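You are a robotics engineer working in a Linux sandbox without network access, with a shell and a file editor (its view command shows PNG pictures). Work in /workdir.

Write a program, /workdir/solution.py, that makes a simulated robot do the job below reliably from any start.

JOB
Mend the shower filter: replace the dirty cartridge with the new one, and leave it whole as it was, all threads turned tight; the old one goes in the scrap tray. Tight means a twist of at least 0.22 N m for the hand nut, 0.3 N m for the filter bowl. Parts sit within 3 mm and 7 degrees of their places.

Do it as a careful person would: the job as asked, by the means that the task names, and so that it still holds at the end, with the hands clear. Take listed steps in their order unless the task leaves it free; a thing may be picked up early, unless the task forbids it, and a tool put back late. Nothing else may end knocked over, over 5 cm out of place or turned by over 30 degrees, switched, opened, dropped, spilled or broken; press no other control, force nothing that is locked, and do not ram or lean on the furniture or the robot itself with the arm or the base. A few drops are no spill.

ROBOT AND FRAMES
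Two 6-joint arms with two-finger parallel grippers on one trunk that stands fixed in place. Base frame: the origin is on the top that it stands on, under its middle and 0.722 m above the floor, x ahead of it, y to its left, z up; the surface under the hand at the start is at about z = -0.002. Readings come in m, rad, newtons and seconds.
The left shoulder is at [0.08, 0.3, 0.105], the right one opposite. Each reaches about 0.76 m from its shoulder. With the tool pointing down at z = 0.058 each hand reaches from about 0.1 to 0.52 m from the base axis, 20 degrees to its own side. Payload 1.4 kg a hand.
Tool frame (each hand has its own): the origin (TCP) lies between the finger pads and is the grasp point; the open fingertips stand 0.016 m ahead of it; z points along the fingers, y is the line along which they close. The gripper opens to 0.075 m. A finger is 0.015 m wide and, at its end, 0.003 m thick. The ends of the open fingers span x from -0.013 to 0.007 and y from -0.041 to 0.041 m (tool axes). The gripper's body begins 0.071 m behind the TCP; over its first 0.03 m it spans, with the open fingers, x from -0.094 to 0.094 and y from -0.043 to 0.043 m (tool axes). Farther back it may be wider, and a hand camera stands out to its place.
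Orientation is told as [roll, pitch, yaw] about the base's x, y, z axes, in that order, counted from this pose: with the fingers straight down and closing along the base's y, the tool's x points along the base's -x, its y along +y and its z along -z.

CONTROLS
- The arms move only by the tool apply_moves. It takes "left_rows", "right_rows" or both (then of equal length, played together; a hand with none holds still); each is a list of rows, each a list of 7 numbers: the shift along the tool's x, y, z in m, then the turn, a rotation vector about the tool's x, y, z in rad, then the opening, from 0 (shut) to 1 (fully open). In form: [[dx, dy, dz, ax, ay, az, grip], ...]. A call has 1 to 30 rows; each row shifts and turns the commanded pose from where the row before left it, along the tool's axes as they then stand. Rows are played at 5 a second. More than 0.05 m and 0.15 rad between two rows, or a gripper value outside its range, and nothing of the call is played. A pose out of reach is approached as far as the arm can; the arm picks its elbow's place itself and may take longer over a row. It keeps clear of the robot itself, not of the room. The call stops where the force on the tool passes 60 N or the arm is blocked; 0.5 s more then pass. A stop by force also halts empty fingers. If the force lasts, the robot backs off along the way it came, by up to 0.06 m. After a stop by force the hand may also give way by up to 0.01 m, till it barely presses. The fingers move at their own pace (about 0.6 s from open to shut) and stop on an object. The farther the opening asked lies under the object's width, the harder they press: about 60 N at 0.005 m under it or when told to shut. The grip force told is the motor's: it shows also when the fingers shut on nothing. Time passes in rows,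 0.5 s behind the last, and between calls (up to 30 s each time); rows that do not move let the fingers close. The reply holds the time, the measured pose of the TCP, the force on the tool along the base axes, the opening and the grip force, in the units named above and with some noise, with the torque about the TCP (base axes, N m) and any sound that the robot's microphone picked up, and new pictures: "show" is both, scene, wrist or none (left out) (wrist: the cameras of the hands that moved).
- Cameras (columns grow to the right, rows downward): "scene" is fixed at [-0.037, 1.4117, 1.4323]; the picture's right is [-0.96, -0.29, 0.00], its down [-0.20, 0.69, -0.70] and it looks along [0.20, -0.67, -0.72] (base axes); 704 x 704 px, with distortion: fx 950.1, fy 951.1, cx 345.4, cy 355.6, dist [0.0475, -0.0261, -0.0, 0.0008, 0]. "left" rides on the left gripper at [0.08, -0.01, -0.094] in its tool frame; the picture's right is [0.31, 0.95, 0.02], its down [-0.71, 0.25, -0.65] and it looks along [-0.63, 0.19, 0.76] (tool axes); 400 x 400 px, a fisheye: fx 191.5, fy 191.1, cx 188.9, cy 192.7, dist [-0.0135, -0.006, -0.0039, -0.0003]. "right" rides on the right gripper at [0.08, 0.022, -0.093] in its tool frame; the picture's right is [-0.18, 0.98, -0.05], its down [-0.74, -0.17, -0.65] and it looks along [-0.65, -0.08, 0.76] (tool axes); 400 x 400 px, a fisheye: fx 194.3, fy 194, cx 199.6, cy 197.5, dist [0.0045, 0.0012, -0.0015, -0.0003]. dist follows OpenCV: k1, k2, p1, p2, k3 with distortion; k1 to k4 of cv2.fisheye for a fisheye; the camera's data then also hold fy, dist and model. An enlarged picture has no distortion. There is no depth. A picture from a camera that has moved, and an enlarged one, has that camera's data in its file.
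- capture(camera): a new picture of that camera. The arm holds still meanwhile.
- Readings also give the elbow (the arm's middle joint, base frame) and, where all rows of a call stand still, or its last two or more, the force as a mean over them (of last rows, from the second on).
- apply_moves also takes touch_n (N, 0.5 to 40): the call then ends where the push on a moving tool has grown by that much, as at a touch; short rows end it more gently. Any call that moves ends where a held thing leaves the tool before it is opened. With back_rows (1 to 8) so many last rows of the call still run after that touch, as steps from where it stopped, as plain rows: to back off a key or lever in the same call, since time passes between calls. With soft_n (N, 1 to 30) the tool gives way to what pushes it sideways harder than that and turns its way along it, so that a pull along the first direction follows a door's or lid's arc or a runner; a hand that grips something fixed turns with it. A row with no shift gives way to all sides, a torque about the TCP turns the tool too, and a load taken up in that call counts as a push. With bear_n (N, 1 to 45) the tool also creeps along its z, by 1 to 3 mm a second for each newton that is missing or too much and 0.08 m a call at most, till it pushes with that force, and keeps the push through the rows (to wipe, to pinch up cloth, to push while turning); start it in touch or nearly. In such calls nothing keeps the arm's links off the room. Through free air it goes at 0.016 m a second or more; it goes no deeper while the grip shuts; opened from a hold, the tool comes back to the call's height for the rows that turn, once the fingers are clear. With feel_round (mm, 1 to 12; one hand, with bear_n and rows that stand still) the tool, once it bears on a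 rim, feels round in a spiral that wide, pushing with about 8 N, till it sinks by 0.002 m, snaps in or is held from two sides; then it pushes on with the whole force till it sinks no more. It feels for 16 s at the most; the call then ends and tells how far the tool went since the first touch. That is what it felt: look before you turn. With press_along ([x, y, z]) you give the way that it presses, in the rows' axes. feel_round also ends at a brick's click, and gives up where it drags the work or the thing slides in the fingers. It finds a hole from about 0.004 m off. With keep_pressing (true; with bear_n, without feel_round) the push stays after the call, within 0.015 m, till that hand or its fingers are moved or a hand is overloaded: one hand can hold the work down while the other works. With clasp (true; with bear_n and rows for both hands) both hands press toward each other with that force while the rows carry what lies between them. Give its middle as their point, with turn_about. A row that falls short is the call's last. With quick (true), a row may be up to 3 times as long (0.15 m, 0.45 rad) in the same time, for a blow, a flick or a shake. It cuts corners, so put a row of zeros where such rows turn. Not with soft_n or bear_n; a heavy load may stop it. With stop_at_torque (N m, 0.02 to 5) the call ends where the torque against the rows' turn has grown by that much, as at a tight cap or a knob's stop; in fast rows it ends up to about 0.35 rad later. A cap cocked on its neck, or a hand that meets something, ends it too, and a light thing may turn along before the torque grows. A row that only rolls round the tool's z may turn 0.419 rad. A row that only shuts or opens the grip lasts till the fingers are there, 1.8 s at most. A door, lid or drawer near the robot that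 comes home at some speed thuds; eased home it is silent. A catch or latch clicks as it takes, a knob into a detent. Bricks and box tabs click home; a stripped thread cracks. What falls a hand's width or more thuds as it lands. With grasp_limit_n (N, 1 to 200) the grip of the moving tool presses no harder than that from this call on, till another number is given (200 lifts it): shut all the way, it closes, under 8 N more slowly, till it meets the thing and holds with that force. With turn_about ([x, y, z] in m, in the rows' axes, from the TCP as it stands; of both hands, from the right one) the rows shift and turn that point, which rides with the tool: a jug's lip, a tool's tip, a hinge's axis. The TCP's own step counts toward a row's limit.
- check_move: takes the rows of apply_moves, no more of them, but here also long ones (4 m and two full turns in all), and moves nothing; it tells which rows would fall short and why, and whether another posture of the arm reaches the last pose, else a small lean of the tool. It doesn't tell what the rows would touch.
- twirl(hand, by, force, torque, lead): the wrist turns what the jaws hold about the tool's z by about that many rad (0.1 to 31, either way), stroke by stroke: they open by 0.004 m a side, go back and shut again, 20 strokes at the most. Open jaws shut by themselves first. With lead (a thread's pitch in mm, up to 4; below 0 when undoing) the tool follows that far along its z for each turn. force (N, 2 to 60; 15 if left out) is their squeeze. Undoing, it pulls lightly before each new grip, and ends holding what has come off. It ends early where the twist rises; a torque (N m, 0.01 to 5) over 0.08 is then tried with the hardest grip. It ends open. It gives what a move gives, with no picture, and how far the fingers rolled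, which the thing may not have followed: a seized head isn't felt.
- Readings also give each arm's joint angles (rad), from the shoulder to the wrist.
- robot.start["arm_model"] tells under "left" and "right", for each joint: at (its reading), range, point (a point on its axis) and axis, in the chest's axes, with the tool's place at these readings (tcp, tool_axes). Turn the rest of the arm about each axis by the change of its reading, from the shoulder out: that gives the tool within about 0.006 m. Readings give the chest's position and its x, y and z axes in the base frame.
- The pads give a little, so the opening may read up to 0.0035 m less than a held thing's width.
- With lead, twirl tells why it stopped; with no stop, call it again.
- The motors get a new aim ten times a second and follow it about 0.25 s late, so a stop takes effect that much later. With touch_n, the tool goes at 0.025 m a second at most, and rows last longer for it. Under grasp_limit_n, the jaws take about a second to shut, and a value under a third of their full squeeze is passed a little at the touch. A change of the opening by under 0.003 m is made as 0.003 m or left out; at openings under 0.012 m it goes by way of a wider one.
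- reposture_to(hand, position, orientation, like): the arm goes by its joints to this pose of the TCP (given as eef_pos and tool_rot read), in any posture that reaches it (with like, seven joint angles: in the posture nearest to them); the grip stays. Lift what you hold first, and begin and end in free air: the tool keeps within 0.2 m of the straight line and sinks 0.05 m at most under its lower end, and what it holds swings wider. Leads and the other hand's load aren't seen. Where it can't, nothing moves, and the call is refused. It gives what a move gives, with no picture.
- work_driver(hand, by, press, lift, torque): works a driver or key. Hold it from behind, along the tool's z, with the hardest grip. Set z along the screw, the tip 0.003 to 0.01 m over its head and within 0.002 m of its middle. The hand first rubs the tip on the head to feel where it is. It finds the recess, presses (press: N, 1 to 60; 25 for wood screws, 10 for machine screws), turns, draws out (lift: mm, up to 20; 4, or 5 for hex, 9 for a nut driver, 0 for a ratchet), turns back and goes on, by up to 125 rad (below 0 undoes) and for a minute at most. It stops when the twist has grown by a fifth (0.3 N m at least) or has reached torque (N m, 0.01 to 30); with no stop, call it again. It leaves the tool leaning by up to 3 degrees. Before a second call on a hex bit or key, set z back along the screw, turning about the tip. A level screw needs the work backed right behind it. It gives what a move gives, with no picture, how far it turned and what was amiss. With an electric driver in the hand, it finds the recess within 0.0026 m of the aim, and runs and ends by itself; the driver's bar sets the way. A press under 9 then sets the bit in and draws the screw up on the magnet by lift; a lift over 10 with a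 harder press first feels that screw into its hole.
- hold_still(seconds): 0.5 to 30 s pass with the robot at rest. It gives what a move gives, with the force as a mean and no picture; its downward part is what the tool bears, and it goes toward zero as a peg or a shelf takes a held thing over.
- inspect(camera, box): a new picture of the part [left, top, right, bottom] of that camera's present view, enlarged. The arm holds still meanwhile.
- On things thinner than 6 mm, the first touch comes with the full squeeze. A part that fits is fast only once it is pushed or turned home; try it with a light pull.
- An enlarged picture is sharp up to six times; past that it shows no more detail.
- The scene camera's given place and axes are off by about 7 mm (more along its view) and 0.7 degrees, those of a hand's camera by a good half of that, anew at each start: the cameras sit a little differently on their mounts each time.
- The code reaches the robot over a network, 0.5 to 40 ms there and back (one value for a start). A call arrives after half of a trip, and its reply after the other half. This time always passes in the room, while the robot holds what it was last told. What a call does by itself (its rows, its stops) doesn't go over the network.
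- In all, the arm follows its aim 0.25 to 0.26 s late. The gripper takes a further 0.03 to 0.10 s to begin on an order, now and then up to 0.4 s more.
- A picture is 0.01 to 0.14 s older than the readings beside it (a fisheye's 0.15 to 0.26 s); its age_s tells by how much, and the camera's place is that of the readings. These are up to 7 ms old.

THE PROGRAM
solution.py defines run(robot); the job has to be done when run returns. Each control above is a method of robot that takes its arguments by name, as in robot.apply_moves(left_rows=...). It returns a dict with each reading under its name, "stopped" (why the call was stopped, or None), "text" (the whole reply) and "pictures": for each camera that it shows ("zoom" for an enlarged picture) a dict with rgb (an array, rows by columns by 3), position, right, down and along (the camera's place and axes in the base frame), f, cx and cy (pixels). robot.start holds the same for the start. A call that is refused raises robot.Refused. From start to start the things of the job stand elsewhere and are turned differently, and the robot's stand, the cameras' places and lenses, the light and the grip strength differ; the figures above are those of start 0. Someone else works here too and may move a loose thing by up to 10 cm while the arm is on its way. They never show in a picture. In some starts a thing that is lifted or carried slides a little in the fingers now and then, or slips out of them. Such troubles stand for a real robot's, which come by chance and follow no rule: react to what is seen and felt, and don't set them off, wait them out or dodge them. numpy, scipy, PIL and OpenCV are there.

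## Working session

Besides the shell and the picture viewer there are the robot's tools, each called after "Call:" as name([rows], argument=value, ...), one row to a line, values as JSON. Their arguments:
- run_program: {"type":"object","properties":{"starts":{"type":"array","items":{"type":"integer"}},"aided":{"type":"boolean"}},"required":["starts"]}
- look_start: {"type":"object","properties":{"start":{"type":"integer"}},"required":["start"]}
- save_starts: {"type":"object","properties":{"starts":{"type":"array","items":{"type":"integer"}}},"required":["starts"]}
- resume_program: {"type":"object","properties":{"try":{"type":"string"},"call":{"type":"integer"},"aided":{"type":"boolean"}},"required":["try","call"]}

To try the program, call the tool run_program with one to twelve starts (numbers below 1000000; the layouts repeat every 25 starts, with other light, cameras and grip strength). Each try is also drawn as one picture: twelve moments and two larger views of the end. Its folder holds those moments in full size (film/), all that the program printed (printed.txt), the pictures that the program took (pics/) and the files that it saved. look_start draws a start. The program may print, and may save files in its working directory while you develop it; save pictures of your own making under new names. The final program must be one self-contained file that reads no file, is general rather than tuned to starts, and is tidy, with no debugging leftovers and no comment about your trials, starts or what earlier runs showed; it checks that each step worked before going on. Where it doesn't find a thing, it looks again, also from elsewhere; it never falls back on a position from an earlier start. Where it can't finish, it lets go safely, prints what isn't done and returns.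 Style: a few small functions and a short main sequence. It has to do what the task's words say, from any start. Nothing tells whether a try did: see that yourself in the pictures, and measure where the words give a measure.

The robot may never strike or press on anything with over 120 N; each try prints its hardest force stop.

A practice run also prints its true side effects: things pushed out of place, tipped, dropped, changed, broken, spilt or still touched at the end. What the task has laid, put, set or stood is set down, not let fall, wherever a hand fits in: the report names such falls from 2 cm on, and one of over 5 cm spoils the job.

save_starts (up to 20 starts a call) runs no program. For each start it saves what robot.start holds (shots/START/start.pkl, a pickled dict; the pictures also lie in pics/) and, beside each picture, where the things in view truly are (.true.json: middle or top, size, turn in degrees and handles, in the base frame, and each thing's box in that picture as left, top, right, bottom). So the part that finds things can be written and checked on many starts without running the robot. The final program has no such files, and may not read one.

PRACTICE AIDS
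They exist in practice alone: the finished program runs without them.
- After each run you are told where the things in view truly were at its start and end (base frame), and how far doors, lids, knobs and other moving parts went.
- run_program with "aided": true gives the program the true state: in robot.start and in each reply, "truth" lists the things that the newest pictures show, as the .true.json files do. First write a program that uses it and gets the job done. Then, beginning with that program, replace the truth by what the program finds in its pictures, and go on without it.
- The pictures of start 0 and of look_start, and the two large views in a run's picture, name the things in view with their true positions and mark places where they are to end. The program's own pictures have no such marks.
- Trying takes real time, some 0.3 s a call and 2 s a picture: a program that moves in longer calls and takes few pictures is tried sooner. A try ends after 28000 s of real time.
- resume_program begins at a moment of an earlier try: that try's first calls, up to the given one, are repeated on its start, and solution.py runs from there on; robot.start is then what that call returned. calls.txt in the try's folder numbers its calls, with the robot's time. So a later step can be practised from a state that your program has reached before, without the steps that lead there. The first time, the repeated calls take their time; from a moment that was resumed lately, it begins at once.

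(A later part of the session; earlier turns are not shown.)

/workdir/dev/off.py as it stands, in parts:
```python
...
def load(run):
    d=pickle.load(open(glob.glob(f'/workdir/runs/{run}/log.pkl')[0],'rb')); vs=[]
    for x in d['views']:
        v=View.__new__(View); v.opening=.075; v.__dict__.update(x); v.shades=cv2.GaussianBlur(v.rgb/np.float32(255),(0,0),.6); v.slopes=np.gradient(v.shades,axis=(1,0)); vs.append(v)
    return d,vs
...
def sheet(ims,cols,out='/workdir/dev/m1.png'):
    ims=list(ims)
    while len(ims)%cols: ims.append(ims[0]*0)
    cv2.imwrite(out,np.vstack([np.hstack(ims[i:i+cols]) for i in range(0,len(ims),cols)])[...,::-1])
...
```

```bash
cd /workdir; cat dev/src/c_arm.py dev/src/e_fit.py
```

```text
# ---------------------------------------------------------------- arms

class Arm:
    """One arm, moved in true poses: the errors of its readings and its friction are made up for."""

    TRAIL = np.array([4, 8, 9, 7, 5, 5]) * 1e-3     # how far a moving joint trails its command
    STIFFNESS = np.array([80, 80, 80, 10, 10, 10])  # N m for each radian between command and joint
    PLAY = np.array([3, 0, 0, 0, 1.3, 0.6]) * 1e-3  # half the free play that gravity leaves
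    # The errors: 6 joint zeros, 6 sags per metre of lever, the camera's shift and its spin.
    USUAL_ERRORS = np.r_[[0] * 6, 0, 14, 10, 8, 60, 0, [0] * 6] * 1e-3
    ERROR_SIZES = np.r_[0, 15, 15, 50, 50, 50, 0, 5, 5, 8, 15, 0, [0.4] * 3, [5] * 3] * 1e-3

    def __init__(self, robot, side):
        self.robot, self.side = robot, side
        model, chest = robot.start["arm_model"][side], np.array(robot.start["chest position"])
        real = np.ptp(model["range"], axis=1) > 0
        self.zero, self.limits = np.array(model["at"])[real], np.array(model["range"])[real].T
        self.axes = unit(np.array(model["axis"])[real])
        self.pivots = np.array(model["point"])[real] + chest
        self.zero_pose = frame(model["tcp"] + chest, squared_up(model["tool_axes"]))
        self.base = self.pivots[0] * [1, 1, 0]
        self.errors, self.slack, self.motors = self.USUAL_ERRORS, np.zeros(6), self.zero
        self.grip, self.views = 1.0, []
        self.note(robot.start)
        self.command, self.aim, self.lead = self.read_pose, self.pose, np.zeros(6)
        self.lens = View(robot.start["pictures"][side])
        self.mount = inv(self.read_pose) @ self.lens.pose

    def chain(self, joints):
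        """The tool's pose at these joint angles, and its Jacobian."""
        link, axes, pivots = np.eye(4), [], []
        for axis, pivot, angle in zip(self.axes, self.pivots, joints - self.zero):
            axes.append(link[:3, :3] @ axis)
            pivots.append(apply(link, pivot))
            spin = turn(axis * angle)
            link = link @ frame(pivot - spin @ pivot, spin)
        tool = link @ self.zero_pose
        return tool, np.c_[np.cross(axes, tool[:3, 3] - pivots), axes].T

    def joints_for(self, pose, guess=None):
        joints = self.motors if guess is None else guess
        for _ in range(40):
            tool, jacobian = self.chain(joints)
            miss = gap(tool, pose)
            if norm(miss) < 2e-5:
                break
            step = np.linalg.solve(jacobian.T @ jacobian + 1e-5 * np.eye(6), jacobian.T @ miss)
            joints = np.clip(joints + step / max(1, 3 * np.abs(step).max()), *self.limits)
        return joints

    def misreading(self, motors, errors):
        """How far the joints stand from their readings, play apart."""
        return errors[:6] - errors[6:12] * self.chain(motors)[1][2]

    def true_pose(self, motors, slack, errors):
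        return self.chain(motors + self.misreading(motors, errors) - slack)[0]

    def camera_mount(self, errors):
        return frame(errors[12:15], turn(errors[15:])) @ self.mount

    def note(self, reply, way=()):
        """Take in a reply; way holds the motor angles that were aimed at on the way there."""
        self.reply = reply
        axes = Rotation.from_euler("xyz", self.reading("tool_rot")).as_matrix() @ FINGERS_DOWN
        self.read_pose = frame(self.reading("eef_pos"), axes)
        now = self.joints_for(self.read_pose, way[-1] if len(way) else None)
        last_run = now - self.motors
        for motors in way:
            last_run = np.where(np.abs(now - motors) > 0.03, now - motors, last_run)
        self.motors, self.slack = now, np.clip(self.slack + last_run, -self.PLAY, self.PLAY)
        self.pose = self.true_pose(self.motors, self.slack, self.errors)

    def reading(self, name):
        return np.array(self.reply[f"{self.side}_{name}"])

    def motors_for(self, pose, guess=None):
        joints = self.joints_for(pose, guess)
        return joints - self.misreading(joints - self.errors[:6], self.errors)

    def reaches(self, pose):
        motors = self.motors_for(pose, self.zero)
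        spare = min((motors - self.limits[0]).min(), (self.limits[1] - motors).min())
        return spare > 0.03 and norm(gap(self.true_pose(motors, 0, self.errors), pose)) < 1e-3

    def stance(self, position, lean, swing=0.0):
        """A pose with level jaws, the fingers leaning away from the arm's base, swung about z."""
        facing = bearing(position - self.base) + swing
        return frame(position, turn(UP * facing) @ turn([0, -lean, 0]) @ FINGERS_DOWN)

    def play(self, commands, way=(), **options):
        """Send commanded poses as rows, rounded as the robot rounds them; tells if a torque ended it."""
        for first in range(0, len(commands), 30):
            rows = []
            for command in commands[first:first + 30]:
                shift, spin = (gap(self.command, command).reshape(2, 3) @ self.command[:3, :3]).round(4)
                self.command = self.command @ frame(shift, turn(spin))
                rows.append([*shift.tolist(), *spin.tolist(), self.grip])
            self.note(self.robot.apply_moves(**{f"{self.side}_rows": rows}, **options), way[first:first + 30])
            stopped = self.reply["stopped"]
            if stopped:
                self.command, self.aim, self.lead = self.read_pose, self.pose, np.zeros(6)
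                if "torque" in stopped:
                    return True
                raise Failed(f"the {self.side} arm was {stopped}")
        return False

    def anchor(self):
        """In free air, give the robot the commanded pose outright, so that both count from there."""
        angles = Rotation.from_matrix(self.command[:3, :3] @ FINGERS_DOWN).as_euler("xyz")
        with contextlib.suppress(self.robot.Refused):
            self.note(self.robot.reposture_to(hand=self.side, position=self.command[:3, 3].tolist(),
                                              orientation=angles.tolist(), like=self.reading("joint angles").tolist()))

    def move(self, *poses, speed=0.15, press=0.0, rest=0, **options):
        """Go through the poses in straight lines, pressing down with so many newtons.

        Each joint's command leads by what the joint trails, and by what it yields to the press."""
        way, commands, most = [self.motors_for(self.aim)], [], self.TRAIL + self.PLAY
        for pose in poses:
            shift, spin = gap(self.aim, pose).reshape(2, 3)
            count = int(max(norm(shift) * 5 / speed, norm(spin) / 0.11)) + 1
            for share in np.arange(1, count + 1) / count:
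                way.append(self.motors_for(moved(self.aim, share * shift, share * spin), way[-1]))
                self.lead = np.clip(self.lead + 4 * (way[-1] - way[-2]),
                                    np.minimum(-most, 0.8 * self.lead), np.maximum(most, 0.8 * self.lead))
                give = -press * self.chain(way[-1])[1][2] / self.STIFFNESS
                commands.append(self.chain(way[-1] + self.lead + give)[0])
            self.aim = pose
        return self.play(commands + commands[-1:] * rest, way[1:], **options)

    def settle(self, within=0.001, point=(0, 0, 0), tries=6):
        """In free air, correct the command till a point of the tool is where it is aimed."""
        wanted = self.motors_for(self.aim)
        for _ in range(tries):
            if norm((apply(self.aim, point) - apply(self.pose, point)) * [1, 1, 0.6]) < within:
                return True
            short = wanted + self.slack - self.motors
            ahead = np.sign(short)
            least = np.where(np.abs(short) > 0.0015, 0.5 * self.TRAIL + self.PLAY, -np.inf)
            self.lead = ahead * np.clip(ahead * self.lead + 0.6 * np.abs(short), least, 5 * self.TRAIL)
            self.play([self.chain(wanted + self.lead)[0]])
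        return False

    def jaws(self, width, force=200):
        """Open or shut the fingers; tells the opening that they come to."""
        self.grip = float(min(width / 0.075, 1))
        self.play([self.command], grasp_limit_n=force)
        return self.reading("gripper_width")

    def look(self, at=None, reach=0.04):
        """The hand camera's whole view, or an enlargement of what lies within reach of a point."""
        camera = self.pose @ self.camera_mount(self.errors)
        if at is None:
            view = View(self.robot.capture(camera=self.side)["pictures"][self.side])
        else:
            self.lens.pose = camera
            reply = self.robot.inspect(camera=self.side, box=self.lens.box(at, reach))
            view = View(reply["pictures"]["zoom"])
        view.pose, view.motors, view.slack = camera, self.motors, self.slack
        view.tool, view.opening = self.pose, self.reading("gripper_width")
        return view


# ---------------------------------------------------------------- fitting outlines

@dataclass
class Part:
    """A thing made of drums (radius, bottom, top) and of chains of straight edges."""
    name: str
    drums: tuple = ()
    pose: np.ndarray = None
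    scale: float = 1.0
    chains: tuple = ()

    @property
    def height(self):
        return self.scale * max([top for _, _, top in self.drums], default=0)

    def at(self, share):
        """The point of its axis at this share of its height."""
        return apply(self.pose, UP * self.height * share)

    def outline(self, eye):
        """Points and tangents of the edges seen from eye, all in the part's own frame."""
        points, tangents = [], []
        for chain in map(np.array, self.chains):
            for start, end in zip(chain, chain[1:]):
                count = min(int(norm(end - start) / 0.002) + 2, 25)
                points += list(np.linspace(start, end, count + 2)[1:-1])
                tangents += [unit(end - start)] * count
        for radius, bottom, top in self.drums:
            out = np.array([heading(angle) for angle in np.arange(0, 2 * np.pi, 0.14)])
            near = out @ eye > radius
            for level, seen in ((bottom, near | (eye[2] < bottom)), (top, near | (eye[2] > top))):
                points += list(radius * out[seen] + UP * level)
                tangents += list(np.cross(UP, out[seen]))
            aside = np.arccos(min(radius / norm(eye[:2]), 1))
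            for side, level in itertools.product((-aside, aside), np.arange(bottom + 0.002, top, 0.003)):
                points.append(radius * heading(bearing(eye) + side) + UP * level)
                tangents.append(UP)
        points, tangents = np.array(points), np.array(tangents)
        sight = points + unit(eye - points) * np.arange(0.001, 0.08, 0.002)[:, None, None]
        hidden = np.zeros(len(points), bool)
        for radius, bottom, top in self.drums:
            between = (sight[..., 2] > bottom) & (sight[..., 2] < top)
            hidden |= (between & (norm(sight[..., :2], axis=-1) < radius - 2e-4)).any(axis=0)
        return points[~hidden], tangents[~hidden]


def sample(image, pixels):
    return cv2.remap(image, pixels.astype(np.float32), None, cv2.INTER_LINEAR, borderMode=cv2.BORDER_REPLICATE)


def nearby_edges(thing, view, reach):
    """For each point of the outline: how far across it the picture's best edges lie, how clear
    they are, how it moves across with the thing's shift, spin and scale, and a pixel's size."""
    eye = view.pose[:3, 3]
    points, tangents = thing.outline(apply(inv(thing.pose), eye) / thing.scale)
    points, tangents = apply(thing.pose, points * thing.scale), tangents @ thing.pose[:3, :3].T
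    across = unit(np.cross(points - eye, tangents))
    grain = np.maximum(norm(points - eye, axis=1) / view.focal[0], 2e-4)
    offsets = np.linspace(-1, 1, 81) * np.maximum(reach, 3 * grain)[:, None]
    line = points[:, None] + offsets[..., None] * across[:, None]
    pixels = view.pixels(line)
    along = unit(view.pixels(line + 1e-4 * tangents[:, None]) - pixels)
    right, down = (sample(slope, pixels) for slope in view.slopes)
    crossing = norm(right * along[..., 1:] - down * along[..., :1], axis=-1)
    askew = norm(right * along[..., :1] + down * along[..., 1:], axis=-1)
    before, here, after = crossing[:, :-2], crossing[:, 1:-1], crossing[:, 2:]
    clear = (crossing ** 2 / (crossing ** 2 + 6 * askew ** 2 + 0.016 ** 2))[:, 1:-1]
    clear *= (here > before) & (here >= after)
    places = offsets[:, 1:-1] + offsets[:, 41:42] * (after - before) / (4 * here - 2 * before - 2 * after + 1e-9)
    best = np.arange(len(points))[:, None], np.argsort(-clear, axis=1)[:, :4]
    lever = points - thing.at(0.5)
    slopes = np.c_[across, np.cross(lever, across), (lever * across).sum(axis=1)]
    seen = view.shows(pixels[:, 40]) & ~view.hides(points)
    return places[best][seen], clear[best][seen], slopes[seen], grain[seen]


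def fit(thing, views, shift=0.003, spin=(0.03, 0.03, 0), growth=0.0):
    """Move the thing's outline onto the edges in the views; tells the share of it that is found.

    shift, spin and growth tell how unsure its pose and its scale are beforehand."""
    doubt = np.r_[np.ones(3) * shift, spin, growth]
    middle, scale = frame(thing.at(0.5), thing.pose[:3, :3]), thing.scale
    chance, change = np.random.default_rng(0), np.zeros(7)
    for reach, count in ((2.5 * np.max(shift) + 0.002, 60), (0.003, 1), (0.002, 1)):
        found = [nearby_edges(thing, view, reach) for view in views]
        places, clear, slopes, grain = (np.concatenate(column) for column in zip(*found))
        slopes, points = slopes * doubt, np.arange(len(grain))
        steps = chance.normal(size=(count, 7)) * np.linspace(0, 1.3, count)[:, None]
        for width in np.geomspace(reach / 4, 0.0004, 12):
            allowed = np.maximum(width, 0.8 * grain)
            misses = (places - (steps @ slopes.T)[..., None]) / allowed[:, None]
            agrees = clear / (1 + misses ** 2)
            edge = agrees.argmax(axis=2)
            weights = agrees.max(axis=2) ** 2 / (3 * allowed) ** 2
            weighted = slopes.T * weights[:, None]
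            pull = weighted @ places[points, edge][..., None] - change[:, None]
            steps = np.linalg.solve(weighted @ slopes + np.eye(7), pull)[..., 0]
        support = agrees.max(axis=2).sum(axis=1)
        change += steps[(support - ((change + steps) ** 2).sum(axis=1)).argmax()]
        thing.scale = scale * (1 + change[6] * growth)
        thing.pose = moved(middle, *(change * doubt)[:6].reshape(2, 3)) @ frame(-UP * thing.height / 2)
    return support.max() / (len(grain) + 10)
```

```bash
cd /workdir; cat dev/src/f_calib.py dev/build.py dev/devtail.py dev/h1.py dev/off.py dev/e8.py
```

```text
# ---------------------------------------------------------------- self-calibration

# The edges of an open finger that stand against the background, in the tool's frame, in mm.
FINGER = [[(6.2, 37.5, 12.6), (6.2, 39.75, 12.6), (6.2, 44.5, -13.8), (7, 60.05, -53)],
          [(-10.9, 37.5, 8), (-48.4, 37.5, -45)]]


def find_mount(arm, views):
    """Correct the camera's place on the hand by where it sees the open fingers."""
    chains = [np.array(chain) * [1, side, 1] / 1000 for chain in FINGER for side in (1, -1)]
    fingers = Part("fingers", pose=frame(), chains=chains)
    for view in views:
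        view.pose, view.tool = arm.mount, None
    fit(fingers, views, shift=0.004, spin=(0.005, 0.005, 0.005))
    arm.mount = inv(fingers.pose) @ arm.mount


def shared_sights(views):
    """Features seen in two views, as the two views' numbers and the ray in each."""
    sift = cv2.SIFT_create(contrastThreshold=0.02, enable_precise_upscale=True)
    found = [sift.detectAndCompute(cv2.cvtColor(v.rgb, cv2.COLOR_RGB2GRAY), None) for v in views]
    spots = [np.array([key.pt for key in keys]) for keys, _ in found]
    marks = [np.sqrt(mark / mark.sum(axis=1, keepdims=True)) for _, mark in found]
    sights = []
    for i, j in itertools.combinations(range(len(views)), 2):
        unlike = 1 - marks[i] @ marks[j].T
        best, second = np.partition(unlike, 1, axis=1)[:, :2].T
        here, there = spots[i], spots[j][unlike.argmin(axis=1)]
        good = (best < 0.45 * second) & (norm(here - there, axis=1) > 4)
        good &= views[i].shows(here) & views[j].shows(there)
        sights.append((np.full(good.sum(), i), np.full(good.sum(), j),
                       views[i].rays(here[good]), views[j].rays(there[good])))
    return [np.concatenate(column) for column in zip(*sights)]


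def calibrate(arm, views):
    """Find the arm's errors that make the rays to each shared feature meet."""
    first, second, first_rays, second_rays = shared_sights(views)

    def cameras(scaled):
        errors = arm.USUAL_ERRORS + scaled * arm.ERROR_SIZES
        tools = [arm.true_pose(view.motors, view.slack, errors) for view in views]
        return np.array(tools) @ arm.camera_mount(errors)

    def misses(scaled):
        poses = cameras(scaled)
        baseline = unit(poses[first, :3, 3] - poses[second, :3, 3])
        a = np.cross(baseline, np.einsum("nij,nj->ni", poses[first, :3, :3], first_rays))
        b = np.cross(baseline, np.einsum("nij,nj->ni", poses[second, :3, :3], second_rays))
        return (np.cross(a, b) * baseline).sum(axis=1) / norm(np.c_[a, b], axis=1)

    scaled, nudges = np.zeros(18), np.eye(18)
    for tolerance in np.r_[np.geomspace(0.05, 0.003, 8), [0.003] * 4]:
        miss = misses(scaled)
        slope = np.array([misses(scaled + 1e-3 * nudge) - miss for nudge in nudges]) * 1e3
        weighted = slope / (1 + (miss / tolerance) ** 2) ** 2 / 0.005 ** 2
        scaled -= np.linalg.solve(weighted @ slope.T + nudges, weighted @ miss + scaled)
    arm.errors = arm.USUAL_ERRORS + scaled * arm.ERROR_SIZES
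    arm.aim = arm.pose = arm.true_pose(arm.motors, arm.slack, arm.errors)
    for view, pose in zip(views, cameras(scaled)):
        view.pose, view.tool = pose, pose @ inv(arm.camera_mount(arm.errors))
    return np.median(np.abs(miss)), len(miss), np.sqrt(np.diag(inv(weighted @ slope.T + nudges))) * arm.ERROR_SIZES


# Bearing toward the other arm, reach, height, lean and swing of the views from above the work.
SURVEY = [(-0.35, 0.24, 0.23, 0.50, 0.0), (-0.45, 0.25, 0.24, 0.70, 0.8), (-0.10, 0.37, 0.34, 1.15, 0.4),
          (0.00, 0.17, 0.22, 0.40, 0.0), (0.10, 0.26, 0.24, 0.80, 0.9), (0.30, 0.22, 0.30, 1.00, 0.0),
          (0.40, 0.26, 0.24, 0.75, -0.8), (0.55, 0.38, 0.32, 1.10, -0.3), (0.60, 0.20, 0.22, 0.45, 0.4),
          (0.80, 0.32, 0.23, 0.55, 0.1), (0.85, 0.26, 0.24, 0.80, -0.9), (0.30, 0.26, 0.22, 0.45, -0.2)]


def survey(arm):
    """Rise, look at the work from all round, and calibrate the arm on these pictures."""
    inward = -np.sign(arm.base[1])
    arm.move(arm.stance(arm.pose[:3, 3] * [1, 1, 0] + UP * 0.23, 0.6))
    arm.anchor()
    for toward, reach, height, lean, swing in SURVEY:
        spot = arm.base + heading(inward * toward) * reach + UP * height
        arm.move(arm.stance(spot, lean, inward * swing), rest=2)
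        arm.views.append(arm.look())
    find_mount(arm, arm.views)
    return calibrate(arm, arm.views)


import sys,glob
src=''.join(open(f).read() for f in sorted(glob.glob('/workdir/dev/src/*.py'))).rstrip()+'\n'
open('/workdir/dev/core.py','w').write(src)
if len(sys.argv)>1:
    extra='' if sys.argv[1]=='final' else '\n\n'+open('/workdir/dev/devtail.py').read()+''.join(open('/workdir/dev/'+f).read() for f in sys.argv[1:] if f!='dev')
    open('/workdir/solution.py','w').write(src+extra)
# ======== dev only
import sys, pickle, time, traceback
np.set_printoptions(suppress=True, linewidth=250, precision=4)
class Log:
    def __init__(s, robot): s.r=robot; s.log=[('start',{},robot.start)]; s.start=robot.start; s.Refused=robot.Refused; s.T={}; s.see(robot.start); s.n=0
    def see(s,o):
        for t in o.get('truth',[]):
            if 'centre' in t: s.T[t['name']]=t
    def __getattr__(s, n):
        def f(**k):
            o=getattr(s.r,n)(**k); s.n+=1; s.see(o)
            s.log.append((n,k,{a:b for a,b in o.items() if a not in ('left','right','scene','zoom','pictures')}))
            if o.get('stopped'): print('  STOP call',s.n,o['stopped'])
            snd=[l for l in o['text'].split('\n') if 'sound' in l or 'heard' in l]
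            if snd: print('  SOUND call',s.n,snd)
            return o
        return f
    def tr(s,name):
        t=s.T.get(name); return t and (t['centre'],t['yaw'],t['tilt'])
VIEWS=[]
_look=Arm.look
def look(self,*a,**k):
    v=_look(self,*a,**k); v.n=self.robot.n; v.tool=self.pose; v.truth=dict(self.robot.T); v.side=self.side; VIEWS.append(v); return v
Arm.look=look
EXTRA={}
def dev(fn):
    def run(robot):
        out=sys.stdout; sys.stdout=open('out.txt','w',buffering=1); robot=Log(robot); t=time.time()
        try: fn(robot)
        except BaseException: traceback.print_exc(file=sys.stdout); out.write('EXC '+traceback.format_exc()[-300:])
        finally:
            keep=('rgb','focal','centre','fisheye','bulge','pose','motors','slack','n','tool','truth','side','opening')
            pickle.dump(dict(log=robot.log,views=[{k:x for k,x in v.__dict__.items() if k in keep} for v in VIEWS],extra=EXTRA),open('log.pkl','wb'))
            print('real time',round(time.time()-t),'cpu',round(time.process_time())); sys.stdout.flush()
    return run
def save_arm(arm,name,**more):
    d={k:v for k,v in arm.__dict__.items() if k not in ('robot','lens','views')}
    pickle.dump(dict(arm=d,lens=arm.lens.__dict__,views=[v.__dict__ for v in arm.views],more=more),open(name+'.pkl','wb')); print('CHECKPOINT',name,'call',arm.robot.n)
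def load_arm(robot,path):
    import glob
    d=pickle.load(open(glob.glob('/workdir/runs/'+path+'.pkl')[0],'rb')); arm=Arm.__new__(Arm); arm.__dict__.update(d['arm']); arm.robot=robot
    def mk(x):
        v=View.__new__(View); v.__dict__.update(x); return v
    arm.lens=mk(d['lens']); arm.views=[mk(x) for x in d['views']]
    return arm,d['more']
TIP=np.array([-.001,0,.015])
def hold(arm,p,lean,swing=0): return arm.stance(p,lean,swing)@frame(-TIP)
def show(arm,tag,*names):
    r=arm.robot; print(r.n,tag,'F',arm.reading('ft_force'),'Tz',arm.reading('ft_torque')[2],'w',arm.reading('gripper_width'),'lag',(gap(arm.pose,arm.aim)*1e3).round(1),*[r.tr(n) for n in names])
def swing(arm,p,lean,a,b,**k): return arm.move(*[hold(arm,p,lean,s) for s in np.linspace(a,b,int(abs(b-a)/.11)+2)[1:]],**k)
BOWL=[(.0318,.0928,.094),(.0166,.099,.1143)]
def scan(arm,p,lean,offs,deep,name,w=0):
    for o in offs:
        q=p+np.r_[o,0]*1e-3
        arm.move(hold(arm,q+UP*.004,lean),speed=.03,press=-w); arm.settle(.0008,TIP,3); a=apply(arm.pose,TIP)-p
        arm.move(hold(arm,q-UP*deep,lean),speed=.02); b=apply(arm.pose,TIP)-p
        arm.move(arm.aim,press=3); c=apply(arm.pose,TIP)-p
        print(o,(a*1e3).round(1),(b*1e3).round(1),(c*1e3).round(1),arm.robot.tr(name),arm.robot.tr('filter head')[::2])
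        arm.move(hold(arm,q+UP*.006,lean),speed=.03,press=-w)
def around(arm,p,reach,h=.03,poses=((.9,.3),(-.9,.3),(0,.7),(0,.15))):
    z=[]
    for sw,l in poses:
        arm.move(arm.stance(p+UP*h,l,sw),rest=2); z.append(arm.look(p-UP*.005,reach))
    return z
def put(arm,p,lean,high):
    a=apply(arm.aim,TIP); a[2]=high; b=p.copy(); b[2]=high
    arm.move(hold(arm,a,lean),hold(arm,b,lean),hold(arm,p+UP*.008,lean)); arm.move(hold(arm,p,lean),speed=.02); arm.move(arm.aim,press=2); show(arm,'put'); arm.move(arm.aim); arm.jaws(.075); arm.move(moved(arm.aim,UP*.04))
def take(arm,p,lean,high):
    a=apply(arm.aim,TIP); a[2]=high; b=p.copy(); b[2]=high
    arm.move(hold(arm,a,lean),hold(arm,b,lean)); arm.move(hold(arm,p,lean),speed=.06); arm.settle(.001,TIP,4); arm.jaws(0,15); show(arm,'take')
def screw(arm,p,L,N,w,pitch,n,force,stop,steps=30):
    a=0
    for k in range(n):
        st=swing(arm,p,L,a,-1.1,press=3,stop_at_torque=stop); show(arm,'turned',*N)
        if st: break
        arm.move(hold(arm,p,L,-1.09)); p=p-UP*pitch*(a+1.1)/6.28; arm.jaws(w); swing(arm,p,L,-1.09,1.1); a=1.1; arm.settle(.0015,TIP,2); arm.jaws(0,force)
    print(arm.reply['text'][:300])
    arm.jaws(w); a=gap(hold(arm,p,L,0),arm.pose)[5]; swing(arm,p,L,a,.5); arm.settle(.001,TIP,4); save_arm(arm,'seated',p=p); arm.jaws(0,200); arm.move(arm.aim,press=4); a=.5
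    for k in range(steps):
        a-=.025; arm.move(hold(arm,p,L,a),press=4); show(arm,f'{a:.3f}',*N)
        if gap(arm.pose,arm.aim)[5]<-.13: break
# offline helpers
import pickle,sys,os,glob,json,time
sys.path.insert(0,'/workdir/dev')
from core import *
np.set_printoptions(suppress=True, linewidth=200, precision=4)
def load(run):
    d=pickle.load(open(glob.glob(f'/workdir/runs/{run}/log.pkl')[0],'rb')); vs=[]
    for x in d['views']:
        v=View.__new__(View); v.opening=.075; v.__dict__.update(x); v.shades=cv2.GaussianBlur(v.rgb/np.float32(255),(0,0),.6); v.slopes=np.gradient(v.shades,axis=(1,0)); vs.append(v)
    return d,vs
def draw(v,things=(),size=600,col=(255,0,255),img=None):
    k=size/len(v.rgb); im=cv2.resize(v.rgb,(size,size),interpolation=cv2.INTER_CUBIC) if img is None else img
    for t in things:
        p,_=t.outline(apply(inv(t.pose),v.pose[:3,3])/t.scale); p=apply(t.pose,p*t.scale); h=v.hides(p)
        for q,hh in zip((v.pixels(p)+.5)*k-.5,h): cv2.circle(im,(int(q[0]*16),int(q[1]*16)),20,(255,255,0) if hh else col,-1,cv2.LINE_AA,4)
    return im
def sheet(ims,cols,out='/workdir/dev/m1.png'):
    ims=list(ims)
    while len(ims)%cols: ims.append(ims[0]*0)
    cv2.imwrite(out,np.vstack([np.hstack(ims[i:i+cols]) for i in range(0,len(ims),cols)])[...,::-1])
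class FR:
    def __init__(s,start): s.start=start
def replay(d,side='left'):
    """per call: cmd joints, measured joints, joint torques"""
    arm=Arm(FR(d['log'][0][2]),side); cmd=arm.read_pose; out=[]; q=arm.motors
    for i,(n,k,o) in enumerate(d['log']):
        if n=='apply_moves' and side+'_rows' in k:
            for r in k[side+'_rows']:
                cmd=cmd@frame(r[:3],turn(r[3:6])); q=arm.joints_for(cmd,q)
            arm.note(o,[q]); J=arm.chain(arm.motors)[1]
            out.append((i,q,arm.motors,J.T@np.r_[arm.reading('ft_force'),arm.reading('ft_torque')],len(k[side+'_rows'])))
    return out
def scatter(xs,ys,size=300,lim=None,title=''):
    im=np.full((size,size,3),255,np.uint8); xs=np.array(xs);ys=np.array(ys)
    lx,ly=lim or (np.abs(xs).max()*1.05,np.abs(ys).max()*1.05)
    cv2.line(im,(size//2,0),(size//2,size),(200,200,200));cv2.line(im,(0,size//2),(size,size//2),(200,200,200));cv2.rectangle(im,(0,0),(size-1,size-1),(0,0,0))
    for x,y in zip(xs,ys): cv2.circle(im,(int(size/2*(1+x/lx)),int(size/2*(1-y/ly))),2,(200,0,0),-1)
    cv2.putText(im,f'{title} x{lx:.3g} y{ly:.3g}',(3,12),0,.4,(0,0,0)); return im
def profile(views,pose,rmax=.04,z0=-.01,z1=.13,step=.0002,scale=1.,near=True):
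    """mean edge strength for circles (r,z) round the axis + silhouettes (left half: colour of the tangent plane)"""
    R,Z=np.meshgrid(np.arange(step,rmax,step),np.arange(z1,z0,-step)); acc=0;n=1e-9
    for v in views:
        for a in np.arange(0,6.28,.15):
            P=apply(pose,scale*(R[...,None]*heading(a)+Z[...,None]*UP)); px=v.pixels(P); al=unit(v.pixels(P+1e-4*(pose[:3,:3]@heading(a+np.pi/2)))-px)
            r,d=(sample(s,px) for s in v.slopes); c=norm(r*al[...,1:]-d*al[...,:1],axis=-1); k=norm(r*al[...,:1]+d*al[...,1:],axis=-1); ok=v.shows(px)
            acc=acc+ok*c**2/(c**2+20*k**2+.04**2); n=n+1
    e=acc/n; e=cv2.applyColorMap((255*e/e.max()).astype(np.uint8),cv2.COLORMAP_INFERNO)[...,::-1].copy()
    cols=[]
    for v in views[:1]:
        eye=apply(inv(pose),v.pose[:3,3])/scale
        for sg in (1,-1):
            a=bearing(eye)+sg*np.arccos(np.minimum(R/norm(eye[:2]),1)); P=apply(pose,scale*np.dstack([R*np.cos(a),R*np.sin(a),Z])); cols.append(sample(v.rgb,v.pixels(P)))
    im=np.hstack([e]+cols); W=R.shape[1]
    for z in np.arange(np.ceil(z0*100)/100,z1,.01): y=min(int((z1-z)/step),len(im)-1); cv2.line(im,(0,y),(8,y),(0,255,255)); cv2.putText(im,str(round(z*1e3)),(10,y+4),0,.4,(0,255,255)); im[y,::5]=(0,255,255)
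    for k in range(3):
        for r in np.arange(.01,rmax-1e-6,.01): im[::5,k*W+int(round(r/step))-1]=(0,255,255)
    from scipy.ndimage import maximum_filter
    e=acc/n; pk=np.argwhere((e==maximum_filter(e,7))&(e>.45*e.max())); pk=sorted(pk,key=lambda p:-e[tuple(p)])[:10]
    return im,[(round(R[tuple(p)]*1e3,1).item(),round(Z[tuple(p)]*1e3,1).item(),round(e[tuple(p)],2).item()) for p in pk]
@dev
def run(robot):
    for side in ('right','left'):
        arm=Arm(robot,side); arm.views.append(arm.look())
        m,n,sd=survey(arm); print(side,m*191,n,(arm.errors*1e3).round(1))
        arm.move(arm.stance(arm.base+heading(np.sign(arm.base[1])*.5)*.2+UP*.24,.55))
    robot.capture(camera='scene'); EXTRA['T']=robot.T
```

```bash
cd /workdir/dev; cat > v1.py <<'E'
from off import *
d,vs=load(sys.argv[1])
sheet([cv2.resize(v.rgb,(280,280),interpolation=cv2.INTER_AREA) for v in vs],7)
for k,t in d['extra']['T'].items(): print(k,t['centre'],t.get('size'),t['yaw'],t['tilt'])
E
python3 v1.py 015_start109; ls ../runs/015_start109 ../runs/015_start109/pics | head -40
```

```text
new cartridge [0.227, -0.202, 0.024] [0.043, 0.043, 0.036] -71.0 0
spacer disc [0.35, 0.233, 0.084] [0.047, 0.047, 0.009] -82.0 8
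carbon block [0.348, 0.231, 0.104] [0.043, 0.043, 0.03] -79.0 8
filter bowl [0.349, 0.232, 0.102] [0.066, 0.066, 0.114] 83.0 8
dirty cartridge [0.353, 0.234, 0.062] [0.043, 0.043, 0.036] -77.0 8
filter head [0.353, 0.234, 0.07] [0.091, 0.076, 0.115] -66.0 8
blue dish [0.437, -0.388, 0.004] [0.065, 0.085, 0.017] 88.0 0
folded yellow t-shirt [0.539, -0.231, 0.031] [0.189, 0.229, 0.021] 83.0 0
cedar block [0.515, 0.235, 0.006] [0.033, 0.048, 0.022] 102.0 0
folded red t-shirt [0.529, -0.222, 0.01] [0.189, 0.229, 0.021] 81.0 0
linen tray [0.532, -0.227, 0.001] [0.209, 0.267, 0.012] 82.0 0
service board [0.308, 0.147, 0.004] [0.775, 0.227, 0.018] -98.0 0
scrap tray [0.367, 0.062, 0.017] [0.108, 0.088, 0.021] -4.0 0
filter leaflet [0.613, 0.482, 0.128] [0.42, 0.193, 0.265] -96.0 0
../runs/015_start109:
calls.txt
film
film.png
log.pkl
out.txt
pics
printed.txt
solution.py

../runs/015_start109/pics:
000_left.json
000_left.png
000_right.json
000_right.png
000_scene.json
000_scene.png
001_right.json
001_right.png
005_right.json
005_right.png
008_right.json
008_right.png
010_right.json
010_right.png
013_right.json
013_right.png
015_right.json
015_right.png
018_right.json
018_right.png
020_right.json
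020_right.png
022_right.json
022_right.png
025_right.json
025_right.png
027_right.json
027_right.png
029_right.jsonTraceback (most recent call last):
  File "/workdir/dev/v1.py", line 4, in <module>
    for k,t in d['extra']['T'].items(): print(k,t['centre'],t.get('size'),t['yaw'],t['tilt'])
                                                                          ~^^^^^^^
KeyError: 'yaw'
```

View /workdir/dev/m1.png

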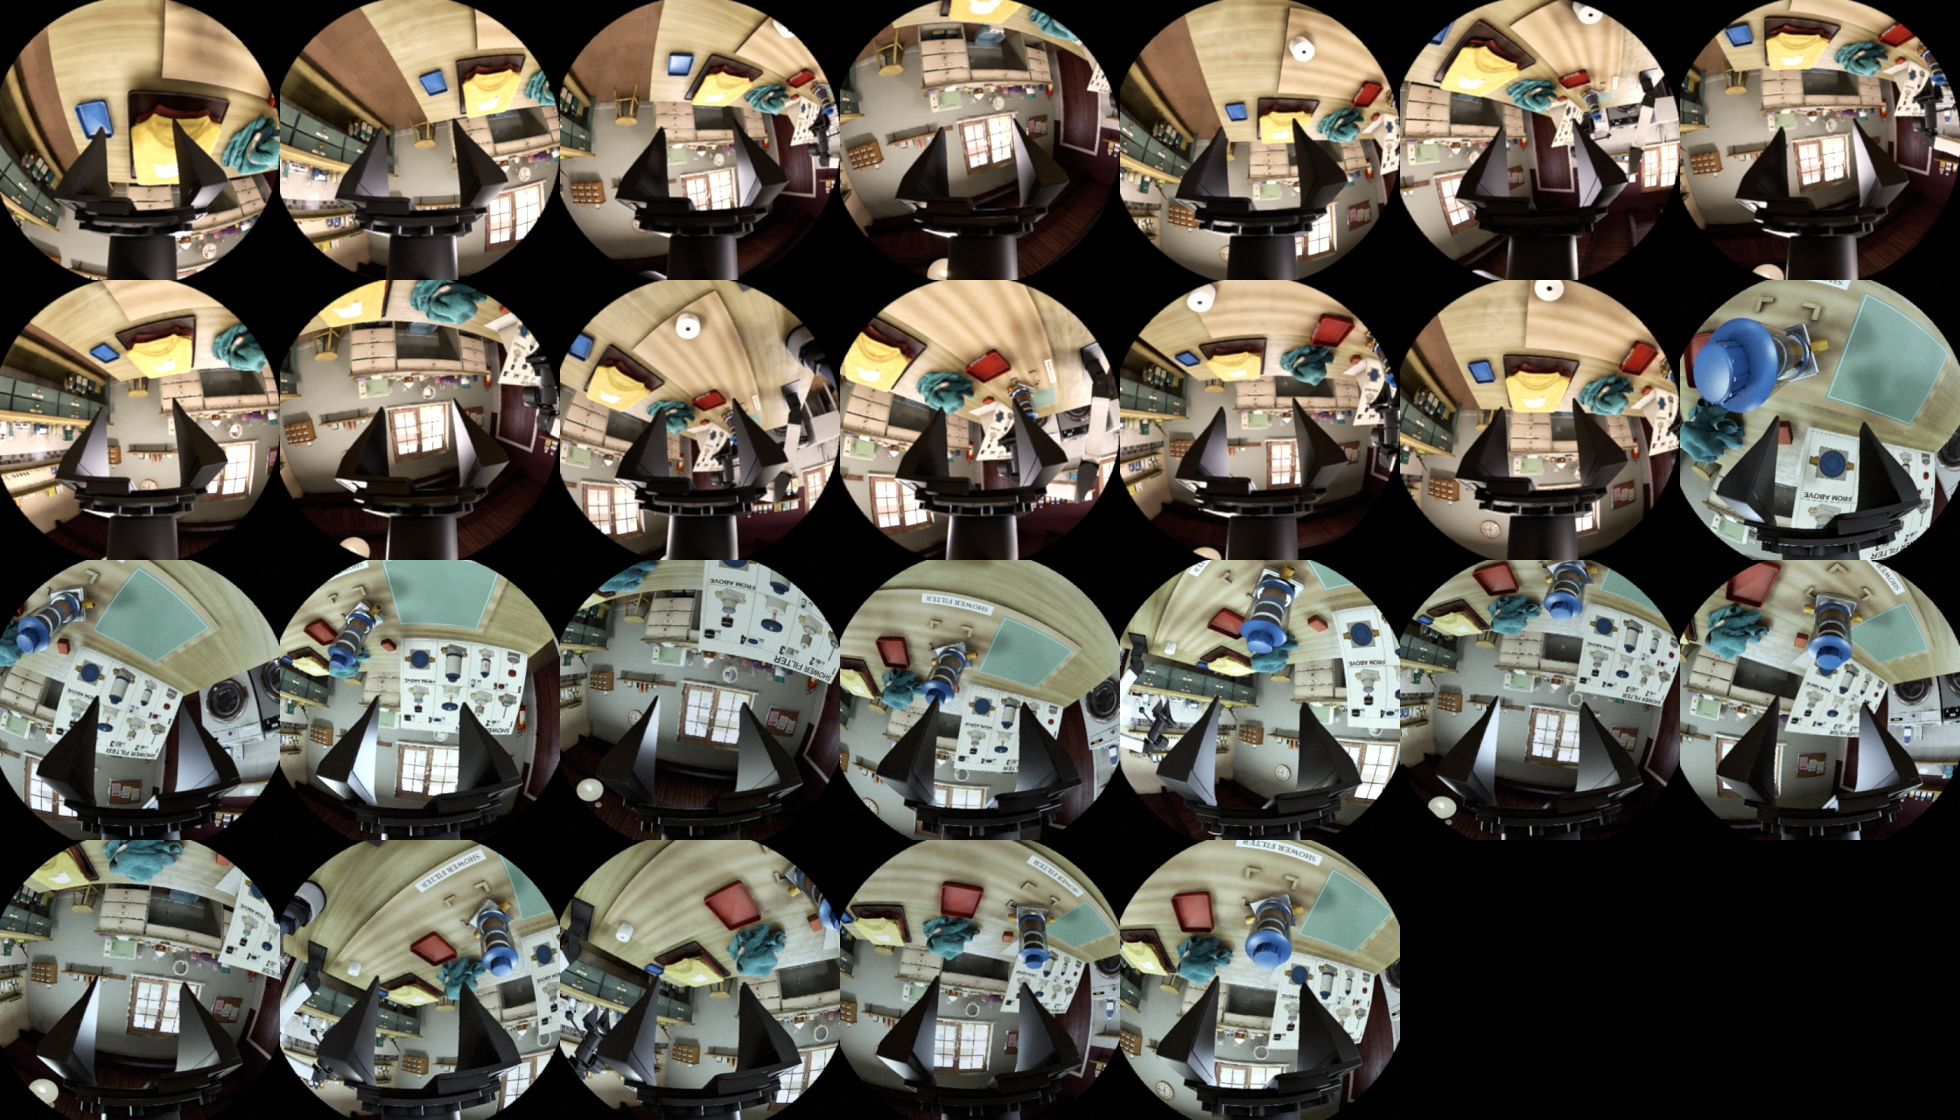

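```bash
cd /workdir/dev; python3 build.py h1.py e8.py; tail -8 ../solution.py
```

```text
        if gap(arm.pose,arm.aim)[5]<-.13: break
@dev
def run(robot):
    for side in ('right','left'):
        arm=Arm(robot,side); arm.views.append(arm.look())
        m,n,sd=survey(arm); print(side,m*191,n,(arm.errors*1e3).round(1))
        arm.move(arm.stance(arm.base+heading(np.sign(arm.base[1])*.5)*.2+UP*.24,.55))
    robot.capture(camera='scene'); EXTRA['T']=robot.T
```

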